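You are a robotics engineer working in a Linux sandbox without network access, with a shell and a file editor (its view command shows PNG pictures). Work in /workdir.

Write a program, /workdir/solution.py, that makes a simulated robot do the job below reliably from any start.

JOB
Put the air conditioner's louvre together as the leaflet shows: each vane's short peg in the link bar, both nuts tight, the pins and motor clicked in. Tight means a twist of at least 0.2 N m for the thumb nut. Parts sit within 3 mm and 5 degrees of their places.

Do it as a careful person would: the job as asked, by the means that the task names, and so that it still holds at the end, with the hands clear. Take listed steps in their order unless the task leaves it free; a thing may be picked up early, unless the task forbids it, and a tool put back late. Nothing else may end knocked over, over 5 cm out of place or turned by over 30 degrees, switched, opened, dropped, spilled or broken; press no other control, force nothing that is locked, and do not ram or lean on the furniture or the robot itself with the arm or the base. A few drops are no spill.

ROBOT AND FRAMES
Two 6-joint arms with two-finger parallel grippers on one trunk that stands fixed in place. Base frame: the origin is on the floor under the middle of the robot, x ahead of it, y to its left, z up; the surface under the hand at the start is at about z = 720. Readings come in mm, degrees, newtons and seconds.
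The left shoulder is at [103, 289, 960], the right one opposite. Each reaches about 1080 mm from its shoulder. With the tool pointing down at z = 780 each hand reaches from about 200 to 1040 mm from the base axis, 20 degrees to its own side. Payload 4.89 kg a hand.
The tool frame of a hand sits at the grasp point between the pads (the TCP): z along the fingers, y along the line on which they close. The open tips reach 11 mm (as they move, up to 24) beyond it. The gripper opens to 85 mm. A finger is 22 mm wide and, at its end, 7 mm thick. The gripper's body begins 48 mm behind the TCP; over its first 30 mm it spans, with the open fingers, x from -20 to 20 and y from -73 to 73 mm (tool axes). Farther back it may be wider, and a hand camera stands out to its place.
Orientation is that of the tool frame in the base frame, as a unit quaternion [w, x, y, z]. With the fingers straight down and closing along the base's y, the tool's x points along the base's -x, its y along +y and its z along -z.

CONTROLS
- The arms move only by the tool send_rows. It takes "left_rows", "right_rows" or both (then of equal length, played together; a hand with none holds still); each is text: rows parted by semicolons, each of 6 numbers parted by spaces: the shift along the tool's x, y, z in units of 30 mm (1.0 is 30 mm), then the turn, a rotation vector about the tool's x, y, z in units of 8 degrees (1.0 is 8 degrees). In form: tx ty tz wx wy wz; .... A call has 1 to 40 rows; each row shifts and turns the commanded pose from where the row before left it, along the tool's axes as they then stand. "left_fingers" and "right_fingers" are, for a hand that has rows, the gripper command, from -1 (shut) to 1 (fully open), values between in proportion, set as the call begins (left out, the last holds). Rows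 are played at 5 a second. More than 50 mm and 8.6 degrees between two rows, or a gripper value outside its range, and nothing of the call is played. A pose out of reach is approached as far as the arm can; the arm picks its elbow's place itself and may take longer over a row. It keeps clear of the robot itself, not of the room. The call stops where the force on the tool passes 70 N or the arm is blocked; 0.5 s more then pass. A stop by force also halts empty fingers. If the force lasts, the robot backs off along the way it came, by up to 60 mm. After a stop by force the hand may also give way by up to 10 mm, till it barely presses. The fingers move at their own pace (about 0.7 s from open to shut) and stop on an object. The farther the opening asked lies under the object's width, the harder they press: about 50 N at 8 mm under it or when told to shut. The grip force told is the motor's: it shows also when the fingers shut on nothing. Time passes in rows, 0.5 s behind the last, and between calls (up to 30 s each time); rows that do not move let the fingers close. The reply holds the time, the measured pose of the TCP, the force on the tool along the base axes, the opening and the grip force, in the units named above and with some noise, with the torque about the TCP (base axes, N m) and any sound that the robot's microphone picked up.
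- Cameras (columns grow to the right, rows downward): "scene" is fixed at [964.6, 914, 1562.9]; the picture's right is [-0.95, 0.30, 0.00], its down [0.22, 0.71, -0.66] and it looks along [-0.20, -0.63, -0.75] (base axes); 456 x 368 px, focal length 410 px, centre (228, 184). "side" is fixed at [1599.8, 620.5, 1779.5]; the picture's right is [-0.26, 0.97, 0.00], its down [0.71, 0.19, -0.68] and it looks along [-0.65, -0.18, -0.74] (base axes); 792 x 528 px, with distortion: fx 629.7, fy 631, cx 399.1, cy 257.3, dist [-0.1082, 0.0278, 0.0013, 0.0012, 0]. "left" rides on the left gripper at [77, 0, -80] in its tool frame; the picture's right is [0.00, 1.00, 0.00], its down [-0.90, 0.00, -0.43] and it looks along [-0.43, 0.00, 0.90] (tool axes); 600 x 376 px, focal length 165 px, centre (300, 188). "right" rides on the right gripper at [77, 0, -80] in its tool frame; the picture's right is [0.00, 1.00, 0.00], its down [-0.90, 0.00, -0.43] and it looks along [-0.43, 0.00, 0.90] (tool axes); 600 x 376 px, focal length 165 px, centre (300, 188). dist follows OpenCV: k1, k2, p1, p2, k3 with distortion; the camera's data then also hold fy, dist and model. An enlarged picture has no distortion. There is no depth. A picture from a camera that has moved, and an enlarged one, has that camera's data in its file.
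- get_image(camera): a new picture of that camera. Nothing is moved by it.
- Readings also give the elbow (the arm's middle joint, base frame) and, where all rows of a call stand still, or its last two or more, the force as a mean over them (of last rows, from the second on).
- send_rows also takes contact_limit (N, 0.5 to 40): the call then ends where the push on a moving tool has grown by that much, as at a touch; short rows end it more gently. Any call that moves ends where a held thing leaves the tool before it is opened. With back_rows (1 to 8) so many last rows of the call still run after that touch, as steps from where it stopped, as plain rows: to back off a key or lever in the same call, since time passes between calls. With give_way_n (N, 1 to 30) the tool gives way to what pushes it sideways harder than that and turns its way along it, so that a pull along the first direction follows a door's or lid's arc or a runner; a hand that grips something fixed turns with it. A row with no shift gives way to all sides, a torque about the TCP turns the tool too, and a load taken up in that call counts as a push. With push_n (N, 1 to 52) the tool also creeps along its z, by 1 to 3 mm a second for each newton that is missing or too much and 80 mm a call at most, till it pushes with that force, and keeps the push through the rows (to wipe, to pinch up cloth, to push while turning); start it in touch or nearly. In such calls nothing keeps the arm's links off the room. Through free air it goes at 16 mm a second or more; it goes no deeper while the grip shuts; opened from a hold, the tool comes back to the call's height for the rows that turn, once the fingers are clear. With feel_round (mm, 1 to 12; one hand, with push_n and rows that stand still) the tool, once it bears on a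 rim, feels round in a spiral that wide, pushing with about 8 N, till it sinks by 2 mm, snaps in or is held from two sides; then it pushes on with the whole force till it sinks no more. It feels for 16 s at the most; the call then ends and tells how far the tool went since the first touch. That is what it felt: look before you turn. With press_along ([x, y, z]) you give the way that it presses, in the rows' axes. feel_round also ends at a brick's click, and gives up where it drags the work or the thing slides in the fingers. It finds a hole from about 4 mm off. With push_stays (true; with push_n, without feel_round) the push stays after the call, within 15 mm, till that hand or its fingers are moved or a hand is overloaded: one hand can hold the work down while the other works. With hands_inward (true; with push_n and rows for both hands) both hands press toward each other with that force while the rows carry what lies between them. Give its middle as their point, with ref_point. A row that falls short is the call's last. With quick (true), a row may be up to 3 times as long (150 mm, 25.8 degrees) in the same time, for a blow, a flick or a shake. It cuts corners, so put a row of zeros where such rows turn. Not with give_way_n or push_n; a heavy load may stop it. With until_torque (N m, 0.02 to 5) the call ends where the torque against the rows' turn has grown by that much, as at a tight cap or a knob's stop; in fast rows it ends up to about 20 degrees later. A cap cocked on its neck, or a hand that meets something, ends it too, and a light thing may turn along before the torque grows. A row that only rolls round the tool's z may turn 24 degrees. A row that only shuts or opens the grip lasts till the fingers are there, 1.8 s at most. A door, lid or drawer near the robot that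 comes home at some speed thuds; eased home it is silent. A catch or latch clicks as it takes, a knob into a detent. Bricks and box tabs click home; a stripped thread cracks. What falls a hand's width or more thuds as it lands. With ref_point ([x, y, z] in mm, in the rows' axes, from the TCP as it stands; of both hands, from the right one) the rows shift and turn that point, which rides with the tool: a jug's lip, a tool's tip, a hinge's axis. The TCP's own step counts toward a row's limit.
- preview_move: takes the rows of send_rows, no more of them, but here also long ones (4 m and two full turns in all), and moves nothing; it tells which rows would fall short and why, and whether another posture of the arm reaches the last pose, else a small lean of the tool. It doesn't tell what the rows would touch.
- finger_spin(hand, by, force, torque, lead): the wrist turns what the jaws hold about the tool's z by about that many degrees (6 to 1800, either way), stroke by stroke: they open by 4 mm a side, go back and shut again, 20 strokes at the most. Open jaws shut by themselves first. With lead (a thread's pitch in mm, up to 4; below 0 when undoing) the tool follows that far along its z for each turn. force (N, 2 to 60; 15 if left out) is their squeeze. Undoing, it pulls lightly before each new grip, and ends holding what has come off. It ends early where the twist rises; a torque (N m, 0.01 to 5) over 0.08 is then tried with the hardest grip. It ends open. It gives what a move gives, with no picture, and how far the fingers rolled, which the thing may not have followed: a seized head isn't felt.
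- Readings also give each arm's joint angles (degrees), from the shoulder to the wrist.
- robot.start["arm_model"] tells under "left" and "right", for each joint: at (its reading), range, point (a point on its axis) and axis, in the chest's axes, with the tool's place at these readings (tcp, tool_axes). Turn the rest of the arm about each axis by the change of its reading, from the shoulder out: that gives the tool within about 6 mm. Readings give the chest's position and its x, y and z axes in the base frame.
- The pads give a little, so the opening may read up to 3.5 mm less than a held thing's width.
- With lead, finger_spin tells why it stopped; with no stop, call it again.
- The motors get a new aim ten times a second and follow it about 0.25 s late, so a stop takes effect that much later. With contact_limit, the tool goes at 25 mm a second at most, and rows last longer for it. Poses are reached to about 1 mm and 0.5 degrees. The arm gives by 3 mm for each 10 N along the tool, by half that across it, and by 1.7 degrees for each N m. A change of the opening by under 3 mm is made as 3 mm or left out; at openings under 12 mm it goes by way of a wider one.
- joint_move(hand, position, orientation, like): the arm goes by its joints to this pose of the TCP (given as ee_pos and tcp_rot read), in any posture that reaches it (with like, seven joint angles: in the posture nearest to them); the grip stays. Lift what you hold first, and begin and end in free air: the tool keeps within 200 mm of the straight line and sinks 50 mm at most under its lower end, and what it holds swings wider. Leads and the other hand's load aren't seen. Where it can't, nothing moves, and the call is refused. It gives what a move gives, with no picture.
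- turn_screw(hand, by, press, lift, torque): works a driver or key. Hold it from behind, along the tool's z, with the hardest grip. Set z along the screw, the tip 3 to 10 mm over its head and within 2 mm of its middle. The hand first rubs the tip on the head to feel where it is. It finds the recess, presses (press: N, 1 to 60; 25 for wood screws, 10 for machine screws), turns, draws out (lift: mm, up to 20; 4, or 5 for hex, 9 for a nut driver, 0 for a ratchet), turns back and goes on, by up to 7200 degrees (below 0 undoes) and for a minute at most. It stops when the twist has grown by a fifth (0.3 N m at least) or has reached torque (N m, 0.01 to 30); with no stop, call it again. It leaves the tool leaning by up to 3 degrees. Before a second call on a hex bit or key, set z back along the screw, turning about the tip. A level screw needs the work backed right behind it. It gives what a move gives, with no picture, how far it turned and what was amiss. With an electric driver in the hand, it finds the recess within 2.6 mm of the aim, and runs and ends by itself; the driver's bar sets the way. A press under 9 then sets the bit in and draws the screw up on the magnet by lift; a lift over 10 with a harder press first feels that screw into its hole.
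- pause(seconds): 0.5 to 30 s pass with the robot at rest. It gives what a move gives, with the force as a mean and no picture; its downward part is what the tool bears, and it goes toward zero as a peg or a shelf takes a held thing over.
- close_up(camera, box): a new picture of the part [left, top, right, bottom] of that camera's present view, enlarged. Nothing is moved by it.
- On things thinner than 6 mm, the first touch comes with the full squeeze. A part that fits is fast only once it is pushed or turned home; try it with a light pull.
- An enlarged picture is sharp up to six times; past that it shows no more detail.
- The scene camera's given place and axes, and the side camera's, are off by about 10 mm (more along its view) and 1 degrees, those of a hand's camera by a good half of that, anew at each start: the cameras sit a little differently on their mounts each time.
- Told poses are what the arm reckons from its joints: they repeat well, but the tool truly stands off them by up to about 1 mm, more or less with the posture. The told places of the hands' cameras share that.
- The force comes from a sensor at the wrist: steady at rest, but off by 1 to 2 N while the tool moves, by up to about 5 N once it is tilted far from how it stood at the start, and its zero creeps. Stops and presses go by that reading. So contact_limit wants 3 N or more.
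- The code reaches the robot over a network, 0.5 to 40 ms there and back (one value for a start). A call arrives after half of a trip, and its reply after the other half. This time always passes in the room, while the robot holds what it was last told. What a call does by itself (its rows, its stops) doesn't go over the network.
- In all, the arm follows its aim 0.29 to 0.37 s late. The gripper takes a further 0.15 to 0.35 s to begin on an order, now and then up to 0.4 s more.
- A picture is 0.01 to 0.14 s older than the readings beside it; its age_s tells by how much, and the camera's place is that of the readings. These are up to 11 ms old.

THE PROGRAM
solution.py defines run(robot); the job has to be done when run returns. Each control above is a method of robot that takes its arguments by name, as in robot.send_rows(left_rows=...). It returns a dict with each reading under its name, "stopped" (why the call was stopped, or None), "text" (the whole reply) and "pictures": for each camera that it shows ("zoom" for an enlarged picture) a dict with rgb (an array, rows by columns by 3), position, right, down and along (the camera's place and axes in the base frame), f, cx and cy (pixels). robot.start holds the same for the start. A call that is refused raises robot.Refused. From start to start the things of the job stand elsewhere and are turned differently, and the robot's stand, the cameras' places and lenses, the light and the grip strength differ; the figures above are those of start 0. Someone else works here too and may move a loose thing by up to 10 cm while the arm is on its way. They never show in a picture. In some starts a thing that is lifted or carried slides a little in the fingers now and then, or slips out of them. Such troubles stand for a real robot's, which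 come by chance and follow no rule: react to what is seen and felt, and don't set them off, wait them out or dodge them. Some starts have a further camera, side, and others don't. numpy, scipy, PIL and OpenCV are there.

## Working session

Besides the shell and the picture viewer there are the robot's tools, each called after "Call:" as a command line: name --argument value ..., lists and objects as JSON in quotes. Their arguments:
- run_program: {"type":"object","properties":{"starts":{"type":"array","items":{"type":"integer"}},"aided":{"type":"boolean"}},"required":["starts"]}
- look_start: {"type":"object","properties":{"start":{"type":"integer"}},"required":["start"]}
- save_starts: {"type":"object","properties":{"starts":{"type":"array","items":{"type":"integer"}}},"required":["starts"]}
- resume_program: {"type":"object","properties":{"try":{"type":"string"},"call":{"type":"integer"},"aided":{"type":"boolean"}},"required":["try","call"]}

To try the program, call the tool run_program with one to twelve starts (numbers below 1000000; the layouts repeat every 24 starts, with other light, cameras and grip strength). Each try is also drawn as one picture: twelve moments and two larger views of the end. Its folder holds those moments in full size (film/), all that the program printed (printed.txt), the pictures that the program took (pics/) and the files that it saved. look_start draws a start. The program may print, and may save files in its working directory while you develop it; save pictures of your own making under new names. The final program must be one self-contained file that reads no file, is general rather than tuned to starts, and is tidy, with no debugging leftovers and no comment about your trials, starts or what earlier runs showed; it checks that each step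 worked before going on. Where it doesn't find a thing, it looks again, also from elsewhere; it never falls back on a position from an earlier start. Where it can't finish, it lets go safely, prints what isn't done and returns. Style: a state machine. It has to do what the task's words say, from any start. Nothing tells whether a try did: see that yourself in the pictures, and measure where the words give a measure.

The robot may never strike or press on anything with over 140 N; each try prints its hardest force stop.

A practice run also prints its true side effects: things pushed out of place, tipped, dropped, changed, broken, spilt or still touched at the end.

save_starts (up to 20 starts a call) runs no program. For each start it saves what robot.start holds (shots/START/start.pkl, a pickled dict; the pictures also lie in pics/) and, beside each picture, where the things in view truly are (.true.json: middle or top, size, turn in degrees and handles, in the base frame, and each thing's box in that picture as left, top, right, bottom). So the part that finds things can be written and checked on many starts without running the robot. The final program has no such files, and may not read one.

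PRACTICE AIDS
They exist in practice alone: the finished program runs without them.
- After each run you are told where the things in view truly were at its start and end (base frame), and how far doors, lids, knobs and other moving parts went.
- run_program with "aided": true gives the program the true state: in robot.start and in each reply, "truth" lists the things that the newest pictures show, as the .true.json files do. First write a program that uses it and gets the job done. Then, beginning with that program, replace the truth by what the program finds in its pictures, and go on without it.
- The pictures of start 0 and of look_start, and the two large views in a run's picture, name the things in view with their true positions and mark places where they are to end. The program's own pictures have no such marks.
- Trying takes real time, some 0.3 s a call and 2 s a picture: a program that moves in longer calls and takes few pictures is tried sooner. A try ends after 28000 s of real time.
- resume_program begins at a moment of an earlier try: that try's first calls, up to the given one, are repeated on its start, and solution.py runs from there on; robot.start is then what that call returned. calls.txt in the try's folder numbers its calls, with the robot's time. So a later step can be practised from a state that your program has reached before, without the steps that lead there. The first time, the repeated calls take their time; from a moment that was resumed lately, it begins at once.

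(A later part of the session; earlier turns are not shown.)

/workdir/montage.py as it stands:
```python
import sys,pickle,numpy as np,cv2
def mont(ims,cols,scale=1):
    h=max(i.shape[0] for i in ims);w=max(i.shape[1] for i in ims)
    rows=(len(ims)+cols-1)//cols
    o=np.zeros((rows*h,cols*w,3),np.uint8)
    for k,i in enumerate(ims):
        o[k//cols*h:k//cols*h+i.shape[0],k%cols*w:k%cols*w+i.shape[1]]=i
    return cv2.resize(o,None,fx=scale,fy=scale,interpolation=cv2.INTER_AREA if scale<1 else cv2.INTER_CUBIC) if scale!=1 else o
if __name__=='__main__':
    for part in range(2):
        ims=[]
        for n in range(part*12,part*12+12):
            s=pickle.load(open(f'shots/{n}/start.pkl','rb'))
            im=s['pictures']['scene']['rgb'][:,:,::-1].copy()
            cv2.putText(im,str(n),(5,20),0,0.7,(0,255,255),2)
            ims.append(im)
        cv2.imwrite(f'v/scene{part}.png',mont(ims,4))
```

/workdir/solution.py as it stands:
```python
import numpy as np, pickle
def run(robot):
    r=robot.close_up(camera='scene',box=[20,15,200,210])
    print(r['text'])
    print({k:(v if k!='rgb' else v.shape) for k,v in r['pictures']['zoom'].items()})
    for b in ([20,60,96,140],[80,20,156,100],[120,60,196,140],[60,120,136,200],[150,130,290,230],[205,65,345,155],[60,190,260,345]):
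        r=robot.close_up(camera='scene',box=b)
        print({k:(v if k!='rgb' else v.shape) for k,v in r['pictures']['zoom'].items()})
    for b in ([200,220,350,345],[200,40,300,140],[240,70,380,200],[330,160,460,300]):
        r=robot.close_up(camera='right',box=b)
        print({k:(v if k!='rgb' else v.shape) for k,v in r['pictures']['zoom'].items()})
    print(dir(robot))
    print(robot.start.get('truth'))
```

Call:
run_program --starts '[0]' --aided true

```text
start 0: the program ran to its end; ended at 0 s after 12 calls; force stops 0; side effects: none; picture: runs/003_start0/film.png
truly, at the start (base frame, mm): louvre frame middle [768.0, 241.0, 805.0], turned 145.0 degrees; link bar middle [523.0, -21.0, 748.0], turned -45.0 degrees; louvre vane middle [838.0, 436.0, 735.0], turned -64.0 degrees; louvre vane middle [942.0, 417.0, 739.0], turned 13.0 degrees; louvre vane middle [1056.0, 485.0, 733.0], turned -134.0 degrees; louvre vane middle [915.0, 366.0, 730.0], turned -64.0 degrees; louvre vane middle [838.0, 437.0, 731.0], turned 116.0 degrees; louvre vane middle [899.0, 297.0, 736.0], turned 58.0 degrees; louvre vane middle [910.0, 548.0, 734.0], turned -138.0 degrees; top rail middle [569.0, 25.0, 741.0], turned -45.0 degrees; thumb nut middle [414.0, -102.0, 734.0], turned 153.0 degrees; thumb nut middle [599.0, 92.0, 733.0], turned 147.0 degrees; pivot pin middle [432.0, 90.0, 731.0], turned -28.0 degrees; pivot pin middle [473.0, -89.0, 731.0], turned -58.0 degrees; pivot pin middle [533.0, 129.0, 727.0], turned 68.0 degrees; pivot pin middle [457.0, -58.0, 731.0], turned 26.0 degrees
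truly, at the end (base frame, mm): louvre frame middle [768.0, 241.0, 805.0], turned 145.0 degrees; link bar middle [523.0, -21.0, 748.0], turned -45.0 degrees; louvre vane middle [838.0, 436.0, 735.0], turned -64.0 degrees; louvre vane middle [942.0, 417.0, 739.0], turned 13.0 degrees; louvre vane middle [1056.0, 485.0, 733.0], turned -134.0 degrees; louvre vane middle [915.0, 366.0, 730.0], turned -64.0 degrees; louvre vane middle [838.0, 437.0, 731.0], turned 116.0 degrees; louvre vane middle [899.0, 297.0, 736.0], turned 58.0 degrees; louvre vane middle [910.0, 548.0, 734.0], turned -138.0 degrees; top rail middle [569.0, 25.0, 741.0], turned -45.0 degrees; thumb nut middle [414.0, -102.0, 734.0], turned 153.0 degrees; thumb nut middle [599.0, 92.0, 733.0], turned 147.0 degrees; pivot pin middle [432.0, 90.0, 731.0], turned -28.0 degrees; pivot pin middle [473.0, -89.0, 731.0], turned -58.0 degrees; pivot pin middle [533.0, 129.0, 727.0], turned 68.0 degrees; pivot pin middle [457.0, -58.0, 731.0], turned 26.0 degrees
it_subclass__', '__le__', '__lt__', '__module__', '__ne__', '__new__', '__reduce__', '__reduce_ex__', '__repr__', '__setattr__', '__sizeof__', '__static_attributes__', '__str__', '__subclasshook__', '__weakref__', '_answer', '_n', 'start']
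[{'name': 'louvre frame', 'centre': [768.0, 241.0, 805.0], 'size': [300.0, 84.0, 170.0], 'yaw': 145.0, 'tilt': 0, 'foot_top_z': [720.0, 890.0]}, {'name': 'link bar', 'centre': [523.0, -21.0, 748.0], 'size': [226.0, 12.0, 24.0], 'yaw': -45.0, 'tilt': 0, 'foot_top_z': [736.0, 760.0]}, {'name': 'louvre vane', 'centre': [838.0, 436.0, 735.0], 'size': [15.0, 39.0, 138.0], 'yaw': -64.0, 'tilt': 93, 'foot_top_z': [723.0, 747.0]}, {'name': 'louvre vane', 'centre': [942.0, 417.0, 739.0], 'size': [15.0, 39.0, 138.0], 'yaw': 13.0, 'tilt': 84, 'foot_top_z': [716.0, 762.0]}, {'name': 'louvre vane', 'centre': [1056.0, 485.0, 733.0], 'size': [15.0, 39.0, 138.0], 'yaw': -134.0, 'tilt': 96, 'foot_top_z': [714.0, 752.0]}, {'name': 'louvre vane', 'centre': [915.0, 366.0, 730.0], 'size': [15.0, 39.0, 138.0], 'yaw': -64.0, 'tilt': 90, 'foot_top_z': [719.0, 742.0]}, {'name': 'louvre vane', 'centre': [838.0, 437.0, 731.0], 'size': [15.0, 39.0, 138.0], 'yaw': 116.0, 'tilt': 90, 'foot_top_z': [722.0, 740.0]}, {'name': 'louvre vane', 'centre': [899.0, 297.0, 736.0], 'size': [15.0, 39.0, 138.0], 'yaw': 58.0, 'tilt': 97, 'foot_top_z': [719.0, 753.0]}, {'name': 'louvre vane', 'centre': [910.0, 548.0, 734.0], 'size': [15.0, 39.0, 138.0], 'yaw': -138.0, 'tilt': 93, 'foot_top_z': [720.0, 748.0]}, {'name': 'top rail', 'centre': [569.0, 25.0, 741.0], 'size': [296.0, 34.0, 10.0], 'yaw': -45.0, 'tilt': 0, 'foot_top_z': [736.0, 746.0]}, {'name': 'thumb nut', 'centre': [414.0, -102.0, 734.0], 'size': [27.0, 26.0, 20.0], 'yaw': 153.0, 'tilt': 0, 'foot_top_z': [724.0, 744.0]}, {'name': 'thumb nut', 'centre': [599.0, 92.0, 733.0], 'size': [27.0, 26.0, 20.0], 'yaw': 147.0, 'tilt': 90, 'foot_top_z': [716.0, 750.0]}, {'name': 'pivot pin', 'centre': [432.0, 90.0, 731.0], 'size': [14.0, 14.0, 31.0], 'yaw': -28.0, 'tilt':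 90, 'foot_top_z': [723.0, 739.0]}, {'name': 'pivot pin', 'centre': [473.0, -89.0, 731.0], 'size': [14.0, 14.0, 31.0], 'yaw': -58.0, 'tilt': 90, 'foot_top_z': [723.0, 739.0]}, {'name': 'pivot pin', 'centre': [533.0, 129.0, 727.0], 'size': [14.0, 14.0, 31.0], 'yaw': 68.0, 'tilt': 90, 'foot_top_z': [717.0, 737.0]}, {'name': 'pivot pin', 'centre': [457.0, -58.0, 731.0], 'size': [14.0, 14.0, 31.0], 'yaw': 26.0, 'tilt': 90, 'foot_top_z': [723.0, 739.0]}]
```

```bash
cd /workdir; ls -R runs/003_start0; head -c 3000 runs/003_start0/printed.txt; cat runs/003_start0/calls.txt; cat runs/003_start0/pics/*1*.json | head
```

```text
runs/003_start0:
calls.txt
film
film.png
pics
printed.txt
solution.py

runs/003_start0/film:
00_0s.png
01_0s.png
02_0s.png
03_0s.png
04_0s.png
05_0s.png
06_0s.png
07_0s.png
08_0s.png
09_0s.png
10_0s.png
11_0s.png

runs/003_start0/pics:
000_left.json
000_left.png
000_right.json
000_right.png
000_scene.json
000_scene.png
000_side.json
000_side.png
001_zoom.json
001_zoom.png
002_zoom.json
002_zoom.png
003_zoom.json
003_zoom.png
004_zoom.json
004_zoom.png
005_zoom.json
005_zoom.png
006_zoom.json
006_zoom.png
007_zoom.json
007_zoom.png
008_zoom.json
008_zoom.png
009_zoom.json
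009_zoom.png
010_zoom.json
010_zoom.png
011_zoom.json
011_zoom.png
012_zoom.json
012_zoom.png
1.89 times; it has an f, cx and cy of its own
{'position': array([ 964.6,  914. , 1562.9]), 'right': array([-0.954,  0.3  ,  0.   ]), 'down': array([ 0.2244,  0.7137, -0.6635]), 'along': array([-0.199 , -0.6329, -0.7482]), 'f': 773.3, 'cx': 430.3, 'cy': 318.9, 'age_s': 0.072, 'rgb': (368, 456, 3)}
{'position': array([ 964.6,  914. , 1562.9]), 'right': array([-0.954,  0.3  ,  0.   ]), 'down': array([ 0.2244,  0.7137, -0.6635]), 'along': array([-0.199 , -0.6329, -0.7482]), 'f': 1884.9, 'cx': 1010.0, 'cy': 570.4, 'age_s': 0.092, 'rgb': (368, 456, 3)}
{'position': array([ 964.6,  914. , 1562.9]), 'right': array([-0.954,  0.3  ,  0.   ]), 'down': array([ 0.2244,  0.7137, -0.6635]), 'along': array([-0.199 , -0.6329, -0.7482]), 'f': 1884.9, 'cx': 734.0, 'cy': 754.4, 'age_s': 0.065, 'rgb': (368, 456, 3)}
{'position': array([ 964.6,  914. , 1562.9]), 'right': array([-0.954,  0.3  ,  0.   ]), 'down': array([ 0.2244,  0.7137, -0.6635]), 'along': array([-0.199 , -0.6329, -0.7482]), 'f': 1884.9, 'cx': 550.0, 'cy': 570.4, 'age_s': 0.085, 'rgb': (368, 456, 3)}
{'position': array([ 964.6,  914. , 1562.9]), 'right': array([-0.954,  0.3  ,  0.   ]), 'down': array([ 0.2244,  0.7137, -0.6635]), 'along': array([-0.199 , -0.6329, -0.7482]), 'f': 1884.9, 'cx': 826.0, 'cy': 294.4, 'age_s': 0.115, 'rgb': (368, 456, 3)}
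{'position': array([ 964.6,  914. , 1562.9]), 'right': array([-0.954,  0.3  ,  0.   ]), 'down': array([ 0.2244,  0.7137, -0.6635]), 'along': array([-0.199 , -0.6329, -0.7482]), 'f': 1334.7, 'cx': 254.1, 'cy': 197.0, 'age_s': 0.088, 'rgb': (368, 456, 3)}
{'position': array([ 964.6,  914. , 1562.9]), 'right': array([-0.954,  0.3  ,  0.   ]), 'down': array([ 0.2244,  0.7137, -0.6635]), 'along': array([-0.199 , -0.6329, -0.7482]), 'f': 1334.7, 'cx': 74.9, 'cy': 425.0, 'age_s': 0.108, 'rgb': (368, 456, 3)}
{'position': array([ 964.6,  914. , 1562.9]), 'right': array([-0.954,  0.3  ,  0.   ]), 'down': array([ 0.2244,  0.7137, -0.6635]), 'along': array([-0.199 , -0.6329, -0.7482]), 'f': 934.3, 'cx': 383.0, 'cy': -6.4, 'age_s': 0.081, 'rgb': (368, 456, 3)}
{'position': array([ 483.9,   11.6, 1111.2]), 'right': array([7.e-04, 1.e+00, 2.e-03]), 'down': array([ 0.9026, -0.0016,  0.4304]), 'along': array([ 0.4304,  0.0015, -0.9026]), 'f': 496.9, 'cx': 375.2, 'cy': -96.3, 'age_s': 0.015, 'rgb': (376, 600, 3)}
{'position': array([ 483.9,   11.6, 1111.2]), 'right': array([7.e-04, 1.e+00, 2.e-03]), 'down': array([ 0.9027, -0.0016,  0.4304]), 'along': array([ 0.4304,  0.0015, -0.9027]), 'f': 621.2, 'cx': 488.0, 'cy': 556.5, 'age_s': 0.035, 'rgb': (376, 600, 3)}
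{'position': array([ 483.9,   11.6, 1111.2]), 'right': array([7.e-04, 1.e+00, 2.e-03]), 'down': array([ 0.9027, -0.0016,  0.4304]), 'along': array([ 0.4304,  0.0015, -0.9027]), 'f': 477.8, 'cx': 271.1, 'cy': 341.3, 'age_s': 0.041, 'rgb': (376, 600, 3)}
{'position': array([ 483.9,   11.6, 1111.2]), 'right': array([7.e-04, 1.e+00, 2.e-03]), 'down': array([ 0.9027, -0.0016,  0.4304]), 'along': array([ 0.4304,  0.0015, 1 0.1 s close_up
2 0.1 s close_up
3 0.1 s close_up
4 0.1 s close_up
5 0.2 s close_up
6 0.2 s close_up
7 0.2 s close_up
8 0.3 s close_up
9 0.3 s close_up
10 0.3 s close_up
11 0.3 s close_up
12 0.4 s close_up
{"position": [964.6, 914.0, 1562.9], "right": [-0.954, 0.3, 0.0], "down": [0.2244, 0.7137, -0.6635], "along": [-0.199, -0.6329, -0.7482], "f": 773.3, "cx": 430.3, "cy": 318.9, "age_s": 0.072}{"position": [483.9, 11.6, 1111.2], "right": [0.0007, 1.0, 0.002], "down": [0.9027, -0.0016, 0.4304], "along": [0.4304, 0.0015, -0.9027], "f": 621.2, "cx": 488.0, "cy": 556.5, "age_s": 0.035}{"position": [483.9, 11.6, 1111.2], "right": [0.0007, 1.0, 0.002], "down": [0.9027, -0.0016, 0.4304], "along": [0.4304, 0.0015, -0.9027], "f": 477.8, "cx": 271.1, "cy": 341.3, "age_s": 0.041}{"position": [483.9, 11.6, 1111.2], "right": [0.0007, 1.0, 0.002], "down": [0.9027, -0.0016, 0.4304], "along": [0.4304, 0.0015, -0.9027], "f": 443.7, "cx": 44.9, "cy": 75.2, "age_s": 0.038}
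```

```bash
cd /workdir; python3 -c "
from montage import *
import glob
ims=[cv2.imread(f) for f in sorted(glob.glob('runs/003_start0/pics/*zoom.png'))]
cv2.imwrite('v/a.png',mont(ims,3))
"
```

```text
(no output)
```

View /workdir/v/a.png

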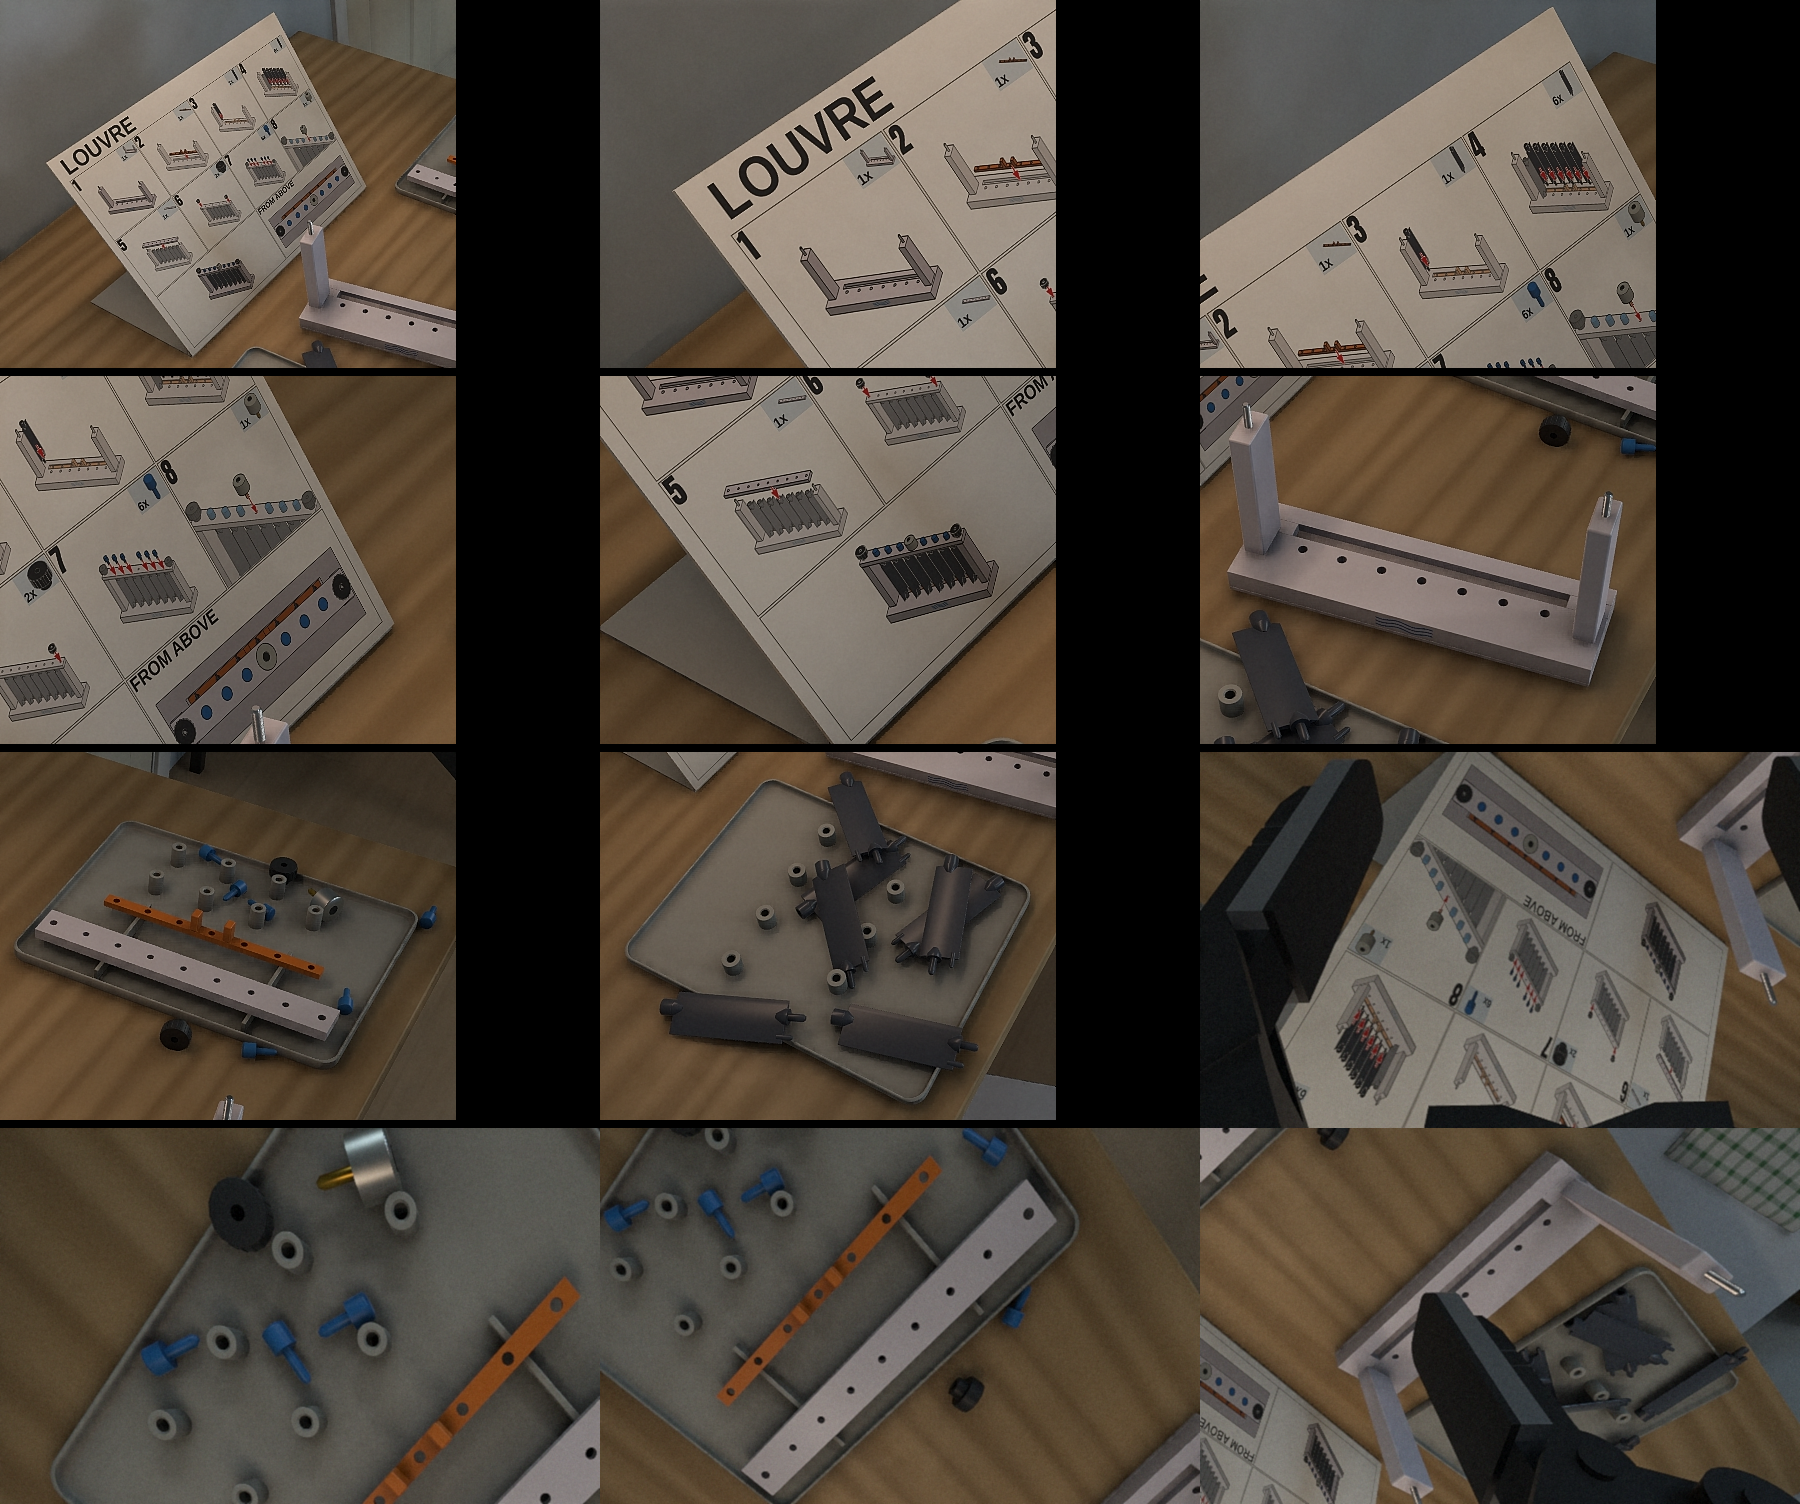

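```bash
cd /workdir; python3 - <<'E'
import json,glob,pickle,numpy as np
np.set_printoptions(precision=1,suppress=True)
for n in range(24):
    th={}
    for f in glob.glob(f'/workdir/shots/{n}/pics/*.true.json'):
        for t in json.load(open(f))['things']:
            th[(t['name'],tuple(t['centre']))]=t
    s=pickle.load(open(f'/workdir/shots/{n}/start.pkl','rb'))
    P=s['pictures']
    print(n,[(c,P[c]['f'],P[c]['rgb'].shape[:2],'dist' in P[c]) for c in ('left','right','scene')])
    print('   V',[(int(t['centre'][0]),int(t['centre'][1]),int(t['centre'][2]),t['tilt']) for k,t in th.items() if 'vane' in k[0]])
    print('   N',[(int(t['centre'][0]),int(t['centre'][1]),int(t['centre'][2]),t['tilt']) for k,t in th.items() if 'nut' in k[0]],'P',[(int(t['centre'][0]),int(t['centre'][1]),int(t['centre'][2]),t['tilt']) for k,t in th.items() if 'pin' in k[0]])
E
```

```text
0 [('left', 165.2, (376, 600), False), ('right', 165.2, (376, 600), False), ('scene', 409.8, (368, 456), False)]
   V [(838, 436, 735, 93), (942, 417, 739, 84), (1056, 485, 733, 96), (915, 366, 730, 90), (838, 437, 731, 90), (899, 297, 736, 97), (910, 548, 734, 93)]
   N [(414, -102, 734, 0), (599, 92, 733, 90)] P [(432, 90, 731, 90), (473, -89, 731, 90), (533, 129, 727, 90), (457, -58, 731, 90)]
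1 [('left', 165.2, (376, 600), False), ('right', 165.2, (376, 600), False), ('scene', 505.5, (368, 456), False)]
   V [(748, 349, 746, 84), (852, 453, 732, 90), (972, 554, 733, 88), (910, 292, 734, 92), (831, 378, 734, 90), (1096, 423, 733, 91), (839, 420, 738, 84)]
   N [(593, 72, 732, 14), (450, -73, 734, 0)] P [(354, 49, 733, 117), (387, 83, 733, 117), (422, 19, 731, 90), (417, -37, 731, 90)]
2 [('left', 165.2, (376, 600), False), ('right', 165.2, (376, 600), False), ('scene', 415.6, (368, 456), False)]
   V [(884, 489, 730, 90), (869, 259, 732, 94), (1036, 448, 733, 88), (814, 406, 730, 90), (937, 372, 730, 90), (778, 335, 726, 90), (949, 481, 743, 87)]
   N [(301, 6, 731, 13), (450, -167, 732, 14)] P [(348, 47, 727, 90), (611, 54, 727, 90), (441, -5, 731, 90), (386, 102, 727, 90)]
3 [('left', 165.2, (376, 600), False), ('right', 165.2, (376, 600), False), ('scene', 368.9, (368, 456), False)]
   V [(955, 234, 738, 83), (929, 377, 738, 83), (1065, 429, 734, 92), (1033, 480, 733, 96), (848, 290, 733, 94), (968, 244, 733, 89), (958, 389, 730, 90)]
   N [(443, -50, 734, 0), (557, -107, 734, 0)] P [(488, -70, 731, 90), (519, -164, 731, 90), (615, -191, 741, 0), (559, -209, 731, 90)]
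4 [('left', 165.2, (376, 600), False), ('right', 165.2, (376, 600), False), ('scene', 329.1, (368, 456), False)]
   V [(863, 404, 741, 85), (979, 574, 733, 95), (982, 388, 739, 81), (884, 344, 730, 90), (1016, 308, 734, 86), (831, 438, 730, 90), (939, 516, 732, 92)]
   N [(481, -160, 734, 0), (412, -92, 734, 0)] P [(371, -89, 727, 90), (514, -128, 731, 90), (385, -7, 731, 90), (630, 41, 727, 90)]
5 [('left', 165.2, (376, 600), False), ('right', 165.2, (376, 600), False), ('scene', 505.5, (368, 456), False)]
   V [(679, 265, 740, 96), (623, 337, 732, 90), (561, 269, 740, 80), (651, 219, 733, 92), (536, 255, 732, 92), (585, 434, 734, 92), (681, 438, 734, 92)]
   N [(579, -404, 734, 0), (456, -345, 730, 0)] P [(574, -184, 731, 110), (489, -451, 727, 90), (717, -370, 731, 90), (709, -450, 727, 90)]
6 [('left', 165.2, (376, 600), False), ('right', 165.2, (376, 600), False), ('scene', 378.6, (368, 456), False)]
   V [(884, 371, 733, 87), (962, 304, 737, 86), (800, 483, 734, 92), (1018, 364, 738, 90), (902, 537, 732, 90), (964, 569, 734, 92), (1070, 471, 731, 95)]
   N [(438, 2, 734, 0), (295, -15, 731, 13)] P [(528, -106, 731, 90), (437, -112, 731, 90), (362, 64, 727, 90), (401, -14, 731, 90)]
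7 [('left', 165.2, (376, 600), False), ('right', 165.2, (376, 600), False), ('scene', 505.5, (368, 456), False)]
   V [(1011, 542, 733, 95), (991, 387, 734, 90), (857, 422, 738, 83), (808, 432, 733, 91), (875, 361, 730, 90), (940, 572, 733, 92), (1082, 444, 733, 88)]
   N [(331, -5, 734, 0), (359, -75, 730, 0)] P [(378, -25, 731, 90), (553, -87, 731, 90), (414, -46, 731, 90), (417, 116, 733, 120)]
8 [('left', 165.2, (376, 600), False), ('right', 165.2, (376, 600), False), ('scene', 341.0, (368, 456), False)]
   V [(988, 300, 742, 93), (878, 380, 733, 92), (984, 452, 732, 90), (1034, 321, 730, 90), (980, 445, 736, 87), (934, 304, 732, 90), (1095, 241, 730, 90)]
   N [(636, 31, 732, 13), (400, -87, 734, 0)] P [(590, -149, 731, 90), (724, -59, 727, 90), (414, -9, 727, 90), (504, 30, 731, 90)]
9 [('left', 165.2, (376, 600), False), ('right', 165.2, (376, 600), False), ('scene', 387.9, (368, 456), False)]
   V [(807, 385, 730, 94), (871, 513, 737, 95), (987, 600, 733, 91), (857, 516, 730, 90), (887, 373, 734, 90), (938, 429, 737, 83), (998, 379, 730, 90)]
   N [(410, 186, 731, 12), (460, 7, 734, 0)] P [(322, 103, 727, 90), (533, -11, 731, 90), (354, -16, 727, 90), (487, 255, 727, 90)]
10 [('left', 165.2, (376, 600), False), ('right', 165.2, (376, 600), False), ('scene', 421.9, (368, 456), False)]
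   V [(941, 495, 730, 90), (1033, 277, 734, 90), (891, 375, 733, 92), (858, 466, 730, 90), (763, 434, 734, 95), (816, 365, 734, 95), (966, 562, 734, 92)]
   N [(379, 27, 734, 0), (350, -67, 732, 14)] P [(468, 185, 727, 90), (421, -145, 727, 90), (513, -115, 731, 90), (431, -22, 731, 90)]
11 [('left', 165.2, (376, 600), False), ('right', 165.2, (376, 600), False), ('scene', 339.0, (368, 456), False)]
   V [(827, 324, 733, 94), (945, 428, 737, 90), (987, 509, 732, 90), (909, 288, 738, 100), (870, 301, 733, 95), (863, 488, 733, 88), (788, 469, 734, 91)]
   N [(352, 57, 731, 13), (513, 152, 732, 14)] P [(349, -36, 733, 100), (554, -100, 731, 90), (446, 3, 731, 90), (415, -92, 731, 90)]
12 [('left', 165.2, (376, 600), False), ('right', 165.2, (376, 600), False), ('scene', 299.2, (368, 456), False)]
   V [(1090, 421, 733, 88), (948, 423, 740, 98), (854, 444, 730, 90), (1000, 360, 743, 100), (856, 513, 733, 92), (979, 530, 732, 90), (1074, 379, 742, 99)]
   N [(486, -146, 734, 0), (397, -46, 734, 0)] P [(367, 39, 731, 90), (516, -35, 731, 90), (397, 100, 727, 90), (436, 147, 727, 90)]
13 [('left', 165.2, (376, 600), False), ('right', 165.2, (376, 600), False), ('scene', 505.5, (368, 456), False)]
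   V [(1004, 516, 733, 92), (975, 335, 741, 98), (929, 352, 739, 86), (790, 421, 733, 92), (822, 347, 729, 90), (836, 464, 730, 90), (908, 530, 730, 90)]
   N [(343, 47, 732, 14), (366, -2, 734, 0)] P [(394, 52, 731, 90), (588, 80, 727, 90), (349, -43, 734, 103), (414, 115, 727, 90)]
14 [('left', 165.2, (376, 600), False), ('right', 165.2, (376, 600), False), ('scene', 392.6, (368, 456), False)]
   V [(1039, 454, 733, 88), (917, 366, 730, 90), (797, 360, 732, 94), (873, 475, 730, 90), (1091, 335, 733, 88), (873, 311, 734, 92), (988, 536, 734, 88)]
   N [(442, 56, 734, 0), (445, -22, 734, 0)] P [(402, -48, 731, 90), (506, -81, 741, 0), (347, 56, 727, 90), (408, 121, 727, 90)]
15 [('left', 165.2, (376, 600), False), ('right', 165.2, (376, 600), False), ('scene', 505.5, (368, 456), False)]
   V [(915, 336, 733, 87), (931, 379, 737, 86), (1059, 489, 733, 92), (831, 468, 737, 91), (926, 543, 733, 92), (898, 278, 726, 90), (819, 453, 733, 88)]
   N [(460, -17, 734, 0), (423, -139, 730, 0)] P [(385, -76, 727, 90), (491, -114, 731, 90), (566, -60, 731, 90), (331, -34, 727, 90)]
16 [('left', 165.2, (376, 600), False), ('right', 165.2, (376, 600), False), ('scene', 318.1, (368, 456), False)]
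   V [(868, 354, 732, 90), (865, 503, 731, 90), (1042, 401, 733, 90), (961, 527, 732, 90), (796, 397, 734, 92), (866, 372, 742, 96), (1072, 453, 734, 92)]
   N [(305, 24, 730, 0), (421, 4, 734, 0)] P [(460, -106, 731, 90), (362, 42, 734, 104), (478, -147, 731, 90), (418, -53, 731, 90)]
17 [('left', 165.2, (376, 600), False), ('right', 165.2, (376, 600), False), ('scene', 502.5, (368, 456), False)]
   V [(1075, 319, 733, 88), (894, 497, 730, 90), (1018, 539, 733, 84), (1039, 476, 733, 88), (860, 391, 736, 84), (896, 334, 733, 92), (793, 455, 734, 92)]
   N [(332, 36, 732, 15), (406, 110, 732, 14)] P [(381, -54, 731, 90), (619, 37, 733, 117), (648, 9, 733, 117), (389, 54, 731, 90)]
18 [('left', 165.2, (376, 600), False), ('right', 165.2, (376, 600), False), ('scene', 422.7, (368, 456), False)]
   V [(929, 327, 740, 92), (1113, 379, 734, 88), (963, 273, 736, 89), (848, 338, 734, 86), (872, 266, 729, 90), (945, 428, 734, 92), (1056, 362, 733, 90)]
   N [(518, -63, 734, 0), (435, -151, 732, 14)] P [(718, -48, 727, 90), (475, -165, 734, 102), (426, -74, 731, 90), (483, -201, 727, 90)]
19 [('left', 165.2, (376, 600), False), ('right', 165.2, (376, 600), False), ('scene', 329.1, (368, 456), False)]
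   V [(728, 510, 724, 94), (951, 348, 733, 88), (957, 642, 734, 92), (1016, 528, 730, 90), (1093, 513, 734, 92), (851, 532, 730, 90), (1065, 388, 733, 88)]
   N [(377, 93, 734, 0), (419, 52, 734, 0)] P [(451, -49, 731, 90), (319, 25, 733, 119), (423, -51, 731, 90), (362, -2, 734, 101)]
20 [('left', 165.2, (376, 600), False), ('right', 165.2, (376, 600), False), ('scene', 365.0, (368, 456), False)]
   V [(904, 545, 733, 91), (783, 463, 734, 90), (891, 331, 733, 92), (1012, 446, 734, 86), (1006, 544, 733, 94), (867, 450, 730, 90), (1018, 342, 730, 90)]
   N [(547, -99, 734, 0), (436, 149, 730, 0)] P [(330, 42, 727, 90), (389, 99, 727, 90), (460, -15, 731, 90), (459, -140, 731, 90)]
21 [('left', 165.2, (376, 600), False), ('right', 165.2, (376, 600), False), ('scene', 480.5, (368, 456), False)]
   V [(810, 412, 733, 92), (968, 554, 734, 92), (1027, 523, 733, 95), (904, 306, 734, 92), (1082, 442, 733, 90), (853, 510, 733, 92), (1091, 332, 734, 88)]
   N [(414, -131, 732, 15), (525, 141, 732, 13)] P [(484, -130, 731, 90), (461, -19, 731, 90), (544, -120, 741, 0), (363, 43, 734, 103)]
22 [('left', 165.2, (376, 600), False), ('right', 165.2, (376, 600), False), ('scene', 350.3, (368, 456), False)]
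   V [(791, 376, 732, 85), (926, 382, 735, 90), (1085, 463, 733, 95), (866, 511, 733, 91), (1032, 521, 733, 95), (816, 485, 734, 88), (871, 328, 734, 92)]
   N [(422, 26, 734, 0), (349, 64, 730, 0)] P [(480, -13, 731, 90), (381, 94, 727, 90), (428, 85, 731, 90), (375, -18, 731, 90)]
23 [('left', 165.2, (376, 600), False), ('right', 165.2, (376, 600), False), ('scene', 505.5, (368, 456), False)]
   V [(1005, 312, 738, 96), (815, 279, 726, 90), (895, 534, 733, 91), (1022, 470, 733, 88), (916, 362, 730, 90), (813, 474, 733, 88), (1016, 345, 733, 90)]
   N [(409, 41, 734, 0), (365, -80, 730, 0)] P [(312, -1, 727, 90), (426, 87, 731, 90), (443, -88, 731, 90), (333, 32, 727, 90)]
```

```bash
cd /workdir; mkdir -p dev; cat > dev/lib0.py <<'E'
import numpy as np, pickle, cv2, time
from scipy.spatial.transform import Rotation as Rot
np.set_printoptions(precision=2,suppress=True,linewidth=160)
def unit(v):
    v=np.asarray(v,float); return v/np.linalg.norm(v)
def q2R(q): return Rot.from_quat([q[1],q[2],q[3],q[0]]).as_matrix()
def R2q(R):
    q=Rot.from_matrix(R).as_quat(); return [q[3],q[0],q[1],q[2]]
def rot(axis,deg): return Rot.from_rotvec(unit(axis)*np.radians(deg)).as_matrix()
def frame_zy(z,y):
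    z=unit(z); y=np.asarray(y,float); y=unit(y-z*(y@z)); return np.column_stack([np.cross(y,z),y,z])
def down(yaw): return rot([0,0,1],yaw)@np.diag([-1.,1,-1])
CAM_P=np.array([77.,0,-80]); CAM_R=np.array([[0,1,0],[-0.9027,0,-0.4302],[-0.4302,0,0.9027]]).T
class Dev:
    def __init__(s,robot):
        s.r=robot; s.last=robot.start; s.log=[]
    def pose(s,h): return np.array(s.last[h+'_ee_pos'],float),q2R(s.last[h+'_tcp_rot'])
    def call(s,name,**k):
        r=getattr(s.r,name)(**k)
        if 'left_ee_pos' in r: s.last=r
        return r
    def rows(s,p0,R0,p1,R1,step=45,turn=8):
        rv=Rot.from_matrix(R0.T@R1).as_rotvec()
        n=max(1,int(np.ceil(max(np.linalg.norm(p1-p0)/step,np.degrees(np.linalg.norm(rv))/turn))))
        out=[];R=R0;dR=Rot.from_rotvec(rv/n).as_matrix()
        for i in range(n):
            out.append(list(R.T@(p1-p0)/n/30)+list(np.degrees(rv/n)/8)); R=R@dR
        return out
    def move(s,h,p,R,step=45,turn=8,fingers=None,**k):
        p0,R0=s.pose(h); rows=s.rows(p0,R0,np.asarray(p,float),R,step,turn)
        for i in range(0,len(rows),40):
            a={h+'_rows':';'.join(' '.join('%.5f'%x for x in r) for r in rows[i:i+40])}
            if fingers is not None: a[h+'_fingers']=fingers
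            r=s.call('send_rows',**a,**k)
        pp,RR=s.pose(h)
        print('move',h,'err',pp-p,np.degrees(Rot.from_matrix(RR@R.T).as_rotvec()),r['stopped'],np.array(r[h+'_joint angles']))
        return r
    def look(s,h,target,along,right,dist):
        along=unit(along); right=np.asarray(right,float); right=unit(right-along*(right@along))
        C=np.column_stack([right,np.cross(along,right),along]); R=C@CAM_R.T
        return np.asarray(target)-along*dist-R@CAM_P,R
    def zoom(s,h,u,v,z):
        w,hh=600/z/2,376/z/2
        return s.r.close_up(camera=h,box=[u-w,v-hh,u+w,v+hh])['pictures']['zoom']
E
cat > dev/e1.py <<'E'
def run(robot):
    d=Dev(robot)
    r=d.move('right',[560,0,1040],down(0)); print(r['text']); print(r.keys(), r['pictures'].keys())
    r=robot.send_rows(right_rows='0 0 0 0 0 0'); print(r['right_ee_pos'],r['clock'])
    r=robot.send_rows(right_rows='0 0 0 0 0 0'); print(r['right_ee_pos'],r['clock'])
    r=d.call('send_rows',right_rows='0 0 0 0 0 0'); print(r['right_ee_pos'],r['clock'])
    n=np.array([-.707,.707,0])
    # leaflet
    p,R=d.look('right',[905,5,850],-n*0.85+np.array([0,0,-.5]),[-.707,-.707,0],330)
    print(p,R)
    print(robot.preview_move(right_rows=';'.join(' '.join('%.5f'%x for x in r) for r in d.rows(*d.pose('right'),p,R)))['text'])
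    d.move('right',[600,60,1100],down(-45))
    d.move('right',p+[0,0,60],R)
    robot.get_image(camera='right')
    for v in (120,170,220):
        for u in (220,300,380): d.zoom('right',u,v,6)
E
cat dev/lib0.py dev/e1.py > solution.py
python3 - <<'E'
import pickle,numpy as np
s=pickle.load(open('/workdir/shots/0/start.pkl','rb'))
p=s['pictures']['scene']
def ray(p,u,v): return p['right']*(u-p['cx'])/p['f']+p['down']*(v-p['cy'])/p['f']+p['along']
for u,v in [(102,204),(194,115)]:
    d=ray(p,u,v); print(p['position']+d*(720-p['position'][2])/d[2])
E
```

```text
[1078.27998917  168.58018623  720.        ]
[ 755.84599896 -116.2577969   720.        ]
```

```bash
cd /workdir; sed -i 's/\[905,5,850\]/[955,-15,820]/' dev/e1.py; sed -i 's/for v in (120,170,220)/for v in (165,215,265)/; s/for u in (220,300,380)/for u in (235,300,365)/' dev/e1.py; cat dev/lib0.py dev/e1.py > solution.py
```

```text
(no output)
```

Call:
run_program --starts '[0]'

```text
start 0: the program ran to its end; ended at 11 s after 17 calls; force stops 0; side effects: none; picture: runs/004_start0/film.png
truly, at the start (base frame, mm): louvre frame middle [768.0, 241.0, 805.0], turned 145.0 degrees; link bar middle [523.0, -21.0, 748.0], turned -45.0 degrees; louvre vane middle [838.0, 436.0, 735.0], turned -64.0 degrees; louvre vane middle [942.0, 417.0, 739.0], turned 13.0 degrees; louvre vane middle [1056.0, 485.0, 733.0], turned -134.0 degrees; louvre vane middle [915.0, 366.0, 730.0], turned -64.0 degrees; louvre vane middle [838.0, 437.0, 731.0], turned 116.0 degrees; louvre vane middle [899.0, 297.0, 736.0], turned 58.0 degrees; louvre vane middle [910.0, 548.0, 734.0], turned -138.0 degrees; top rail middle [569.0, 25.0, 741.0], turned -45.0 degrees; thumb nut middle [414.0, -102.0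, 734.0], turned 153.0 degrees; thumb nut middle [599.0, 92.0, 733.0], turned 147.0 degrees; pivot pin middle [432.0, 90.0, 731.0], turned -28.0 degrees; pivot pin middle [473.0, -89.0, 731.0], turned -58.0 degrees; pivot pin middle [533.0, 129.0, 727.0], turned 68.0 degrees; pivot pin middle [457.0, -58.0, 731.0], turned 26.0 degrees
truly, at the end (base frame, mm): louvre frame middle [768.0, 241.0, 805.0], turned 145.0 degrees; link bar middle [523.0, -21.0, 748.0], turned -45.0 degrees; louvre vane middle [838.0, 436.0, 735.0], turned -64.0 degrees; louvre vane middle [942.0, 417.0, 739.0], turned 13.0 degrees; louvre vane middle [1056.0, 485.0, 733.0], turned -134.0 degrees; louvre vane middle [915.0, 366.0, 730.0], turned -64.0 degrees; louvre vane middle [838.0, 437.0, 731.0], turned 116.0 degrees; louvre vane middle [899.0, 297.0, 736.0], turned 58.0 degrees; louvre vane middle [910.0, 548.0, 734.0], turned -138.0 degrees; top rail middle [569.0, 25.0, 741.0], turned -45.0 degrees; thumb nut middle [414.0, -102.0, 734.0], turned 153.0 degrees; thumb nut middle [599.0, 92.0, 733.0], turned 147.0 degrees; pivot pin middle [432.0, 90.0, 731.0], turned -28.0 degrees; pivot pin middle [473.0, -89.0, 731.0], turned -58.0 degrees; pivot pin middle [533.0, 129.0, 727.0], turned 68.0 degrees; pivot pin middle [457.0, -58.0, 731.0], turned 26.0 degrees
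move right err [0.1 0.2 0.2] [0. 0. 0.] None [ 28.2  21.3   0.   79.5 100.9  90.   28.2]
clock: 1.6
left_ee_pos: [519.1, 428.1, 1030.2]
left_tcp_rot: [0.0, 0.002, 1.0, -0.001]
left_ft_force: [-0.4, 0.4, 0.0]
left_wrist_torque: [-0.05, -0.05, 0.0]
left_grip_width: 85.2
left_gripper_force: 0.0
left_joint angles: [-18.0, -4.9, 0.0, 111.4, 106.4, 89.9, -18.2]
left_elbow: [27.0, 402.1, 1382.9]
right_ee_pos: [560.1, 0.2, 1040.2]
right_tcp_rot: [0.0, 0.0, 1.0, 0.0]
right_ft_force: [0.4, 0.2, -0.2]
right_wrist_torque: [-0.02, 0.06, -0.01]
right_grip_width: 85.2
right_gripper_force: 0.2
right_joint angles: [28.2, 21.3, 0.0, 79.5, 100.9, 90.0, 28.2]
right_elbow: [192.9, -341.0, 1355.9]
right joints allow a turn about the tool's z of: [140.0, -200.0]
chest position: [0.1, -0.1, 960.1]
chest axes: [[1.0, 0.0, 0.0], [0.0, 1.0, 0.0], [0.0, 0.0, 1.0]]
dict_keys(['stopped', 'text', 'clock', 'left_ee_pos', 'left_tcp_rot', 'left_ft_force', 'left_wrist_torque', 'left_grip_width', 'left_gripper_force', 'left_joint angles', 'left_elbow', 'right_ee_pos', 'right_tcp_rot', 'right_ft_force', 'right_wrist_torque', 'right_grip_width', 'right_gripper_force', 'right_joint angles', 'right_elbow', "right joints allow a turn about the tool's z of", 'chest position', 'chest axes', 'pictures']) dict_keys([])
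[560.1, 0.2, 1040.2] 2.4
[560.1, 0.2, 1040.2] 3.3
[560.1, 0.2, 1040.2] 4.2
[805.5  134.5  903.67] [[ 0.06 -0.71  0.7 ]
 [-0.06 -0.71 -0.7 ]
 [ 1.   -0.   -0.09]]
right hand would fall short: row 9, 10, 11, 12, 13, 14, 15, 16, 17, 18, 19 (row 9: joint 3 at its end (1 is at the shoulder); short by 18.0 mm and 8.0 degrees; no clear posture reaches the last pose from here; it does with the tool turned by [16.0, 14.0, 21.0] degrees about the base axes)
move right err [-0.1 -0.2  0.1] [-0.19 -0.17 -0.03] None [31.  30.9  0.  56.6 87.5 90.2 76. ]
move right err [-35.5  -13.3   23.53] [-16.21  14.14  23.46] None [ 42.8  72.5   0.   42.2 186.5 155.4 175.3]
```

```bash
cd /workdir; python3 -c "
from montage import *
import glob
ims=[cv2.imread(f) for f in sorted(glob.glob('runs/004_start0/pics/*.png')) if '/000_' not in f]
print(len(ims))
cv2.imwrite('v/a.png',mont(ims,3))
"
```

```text
10
```

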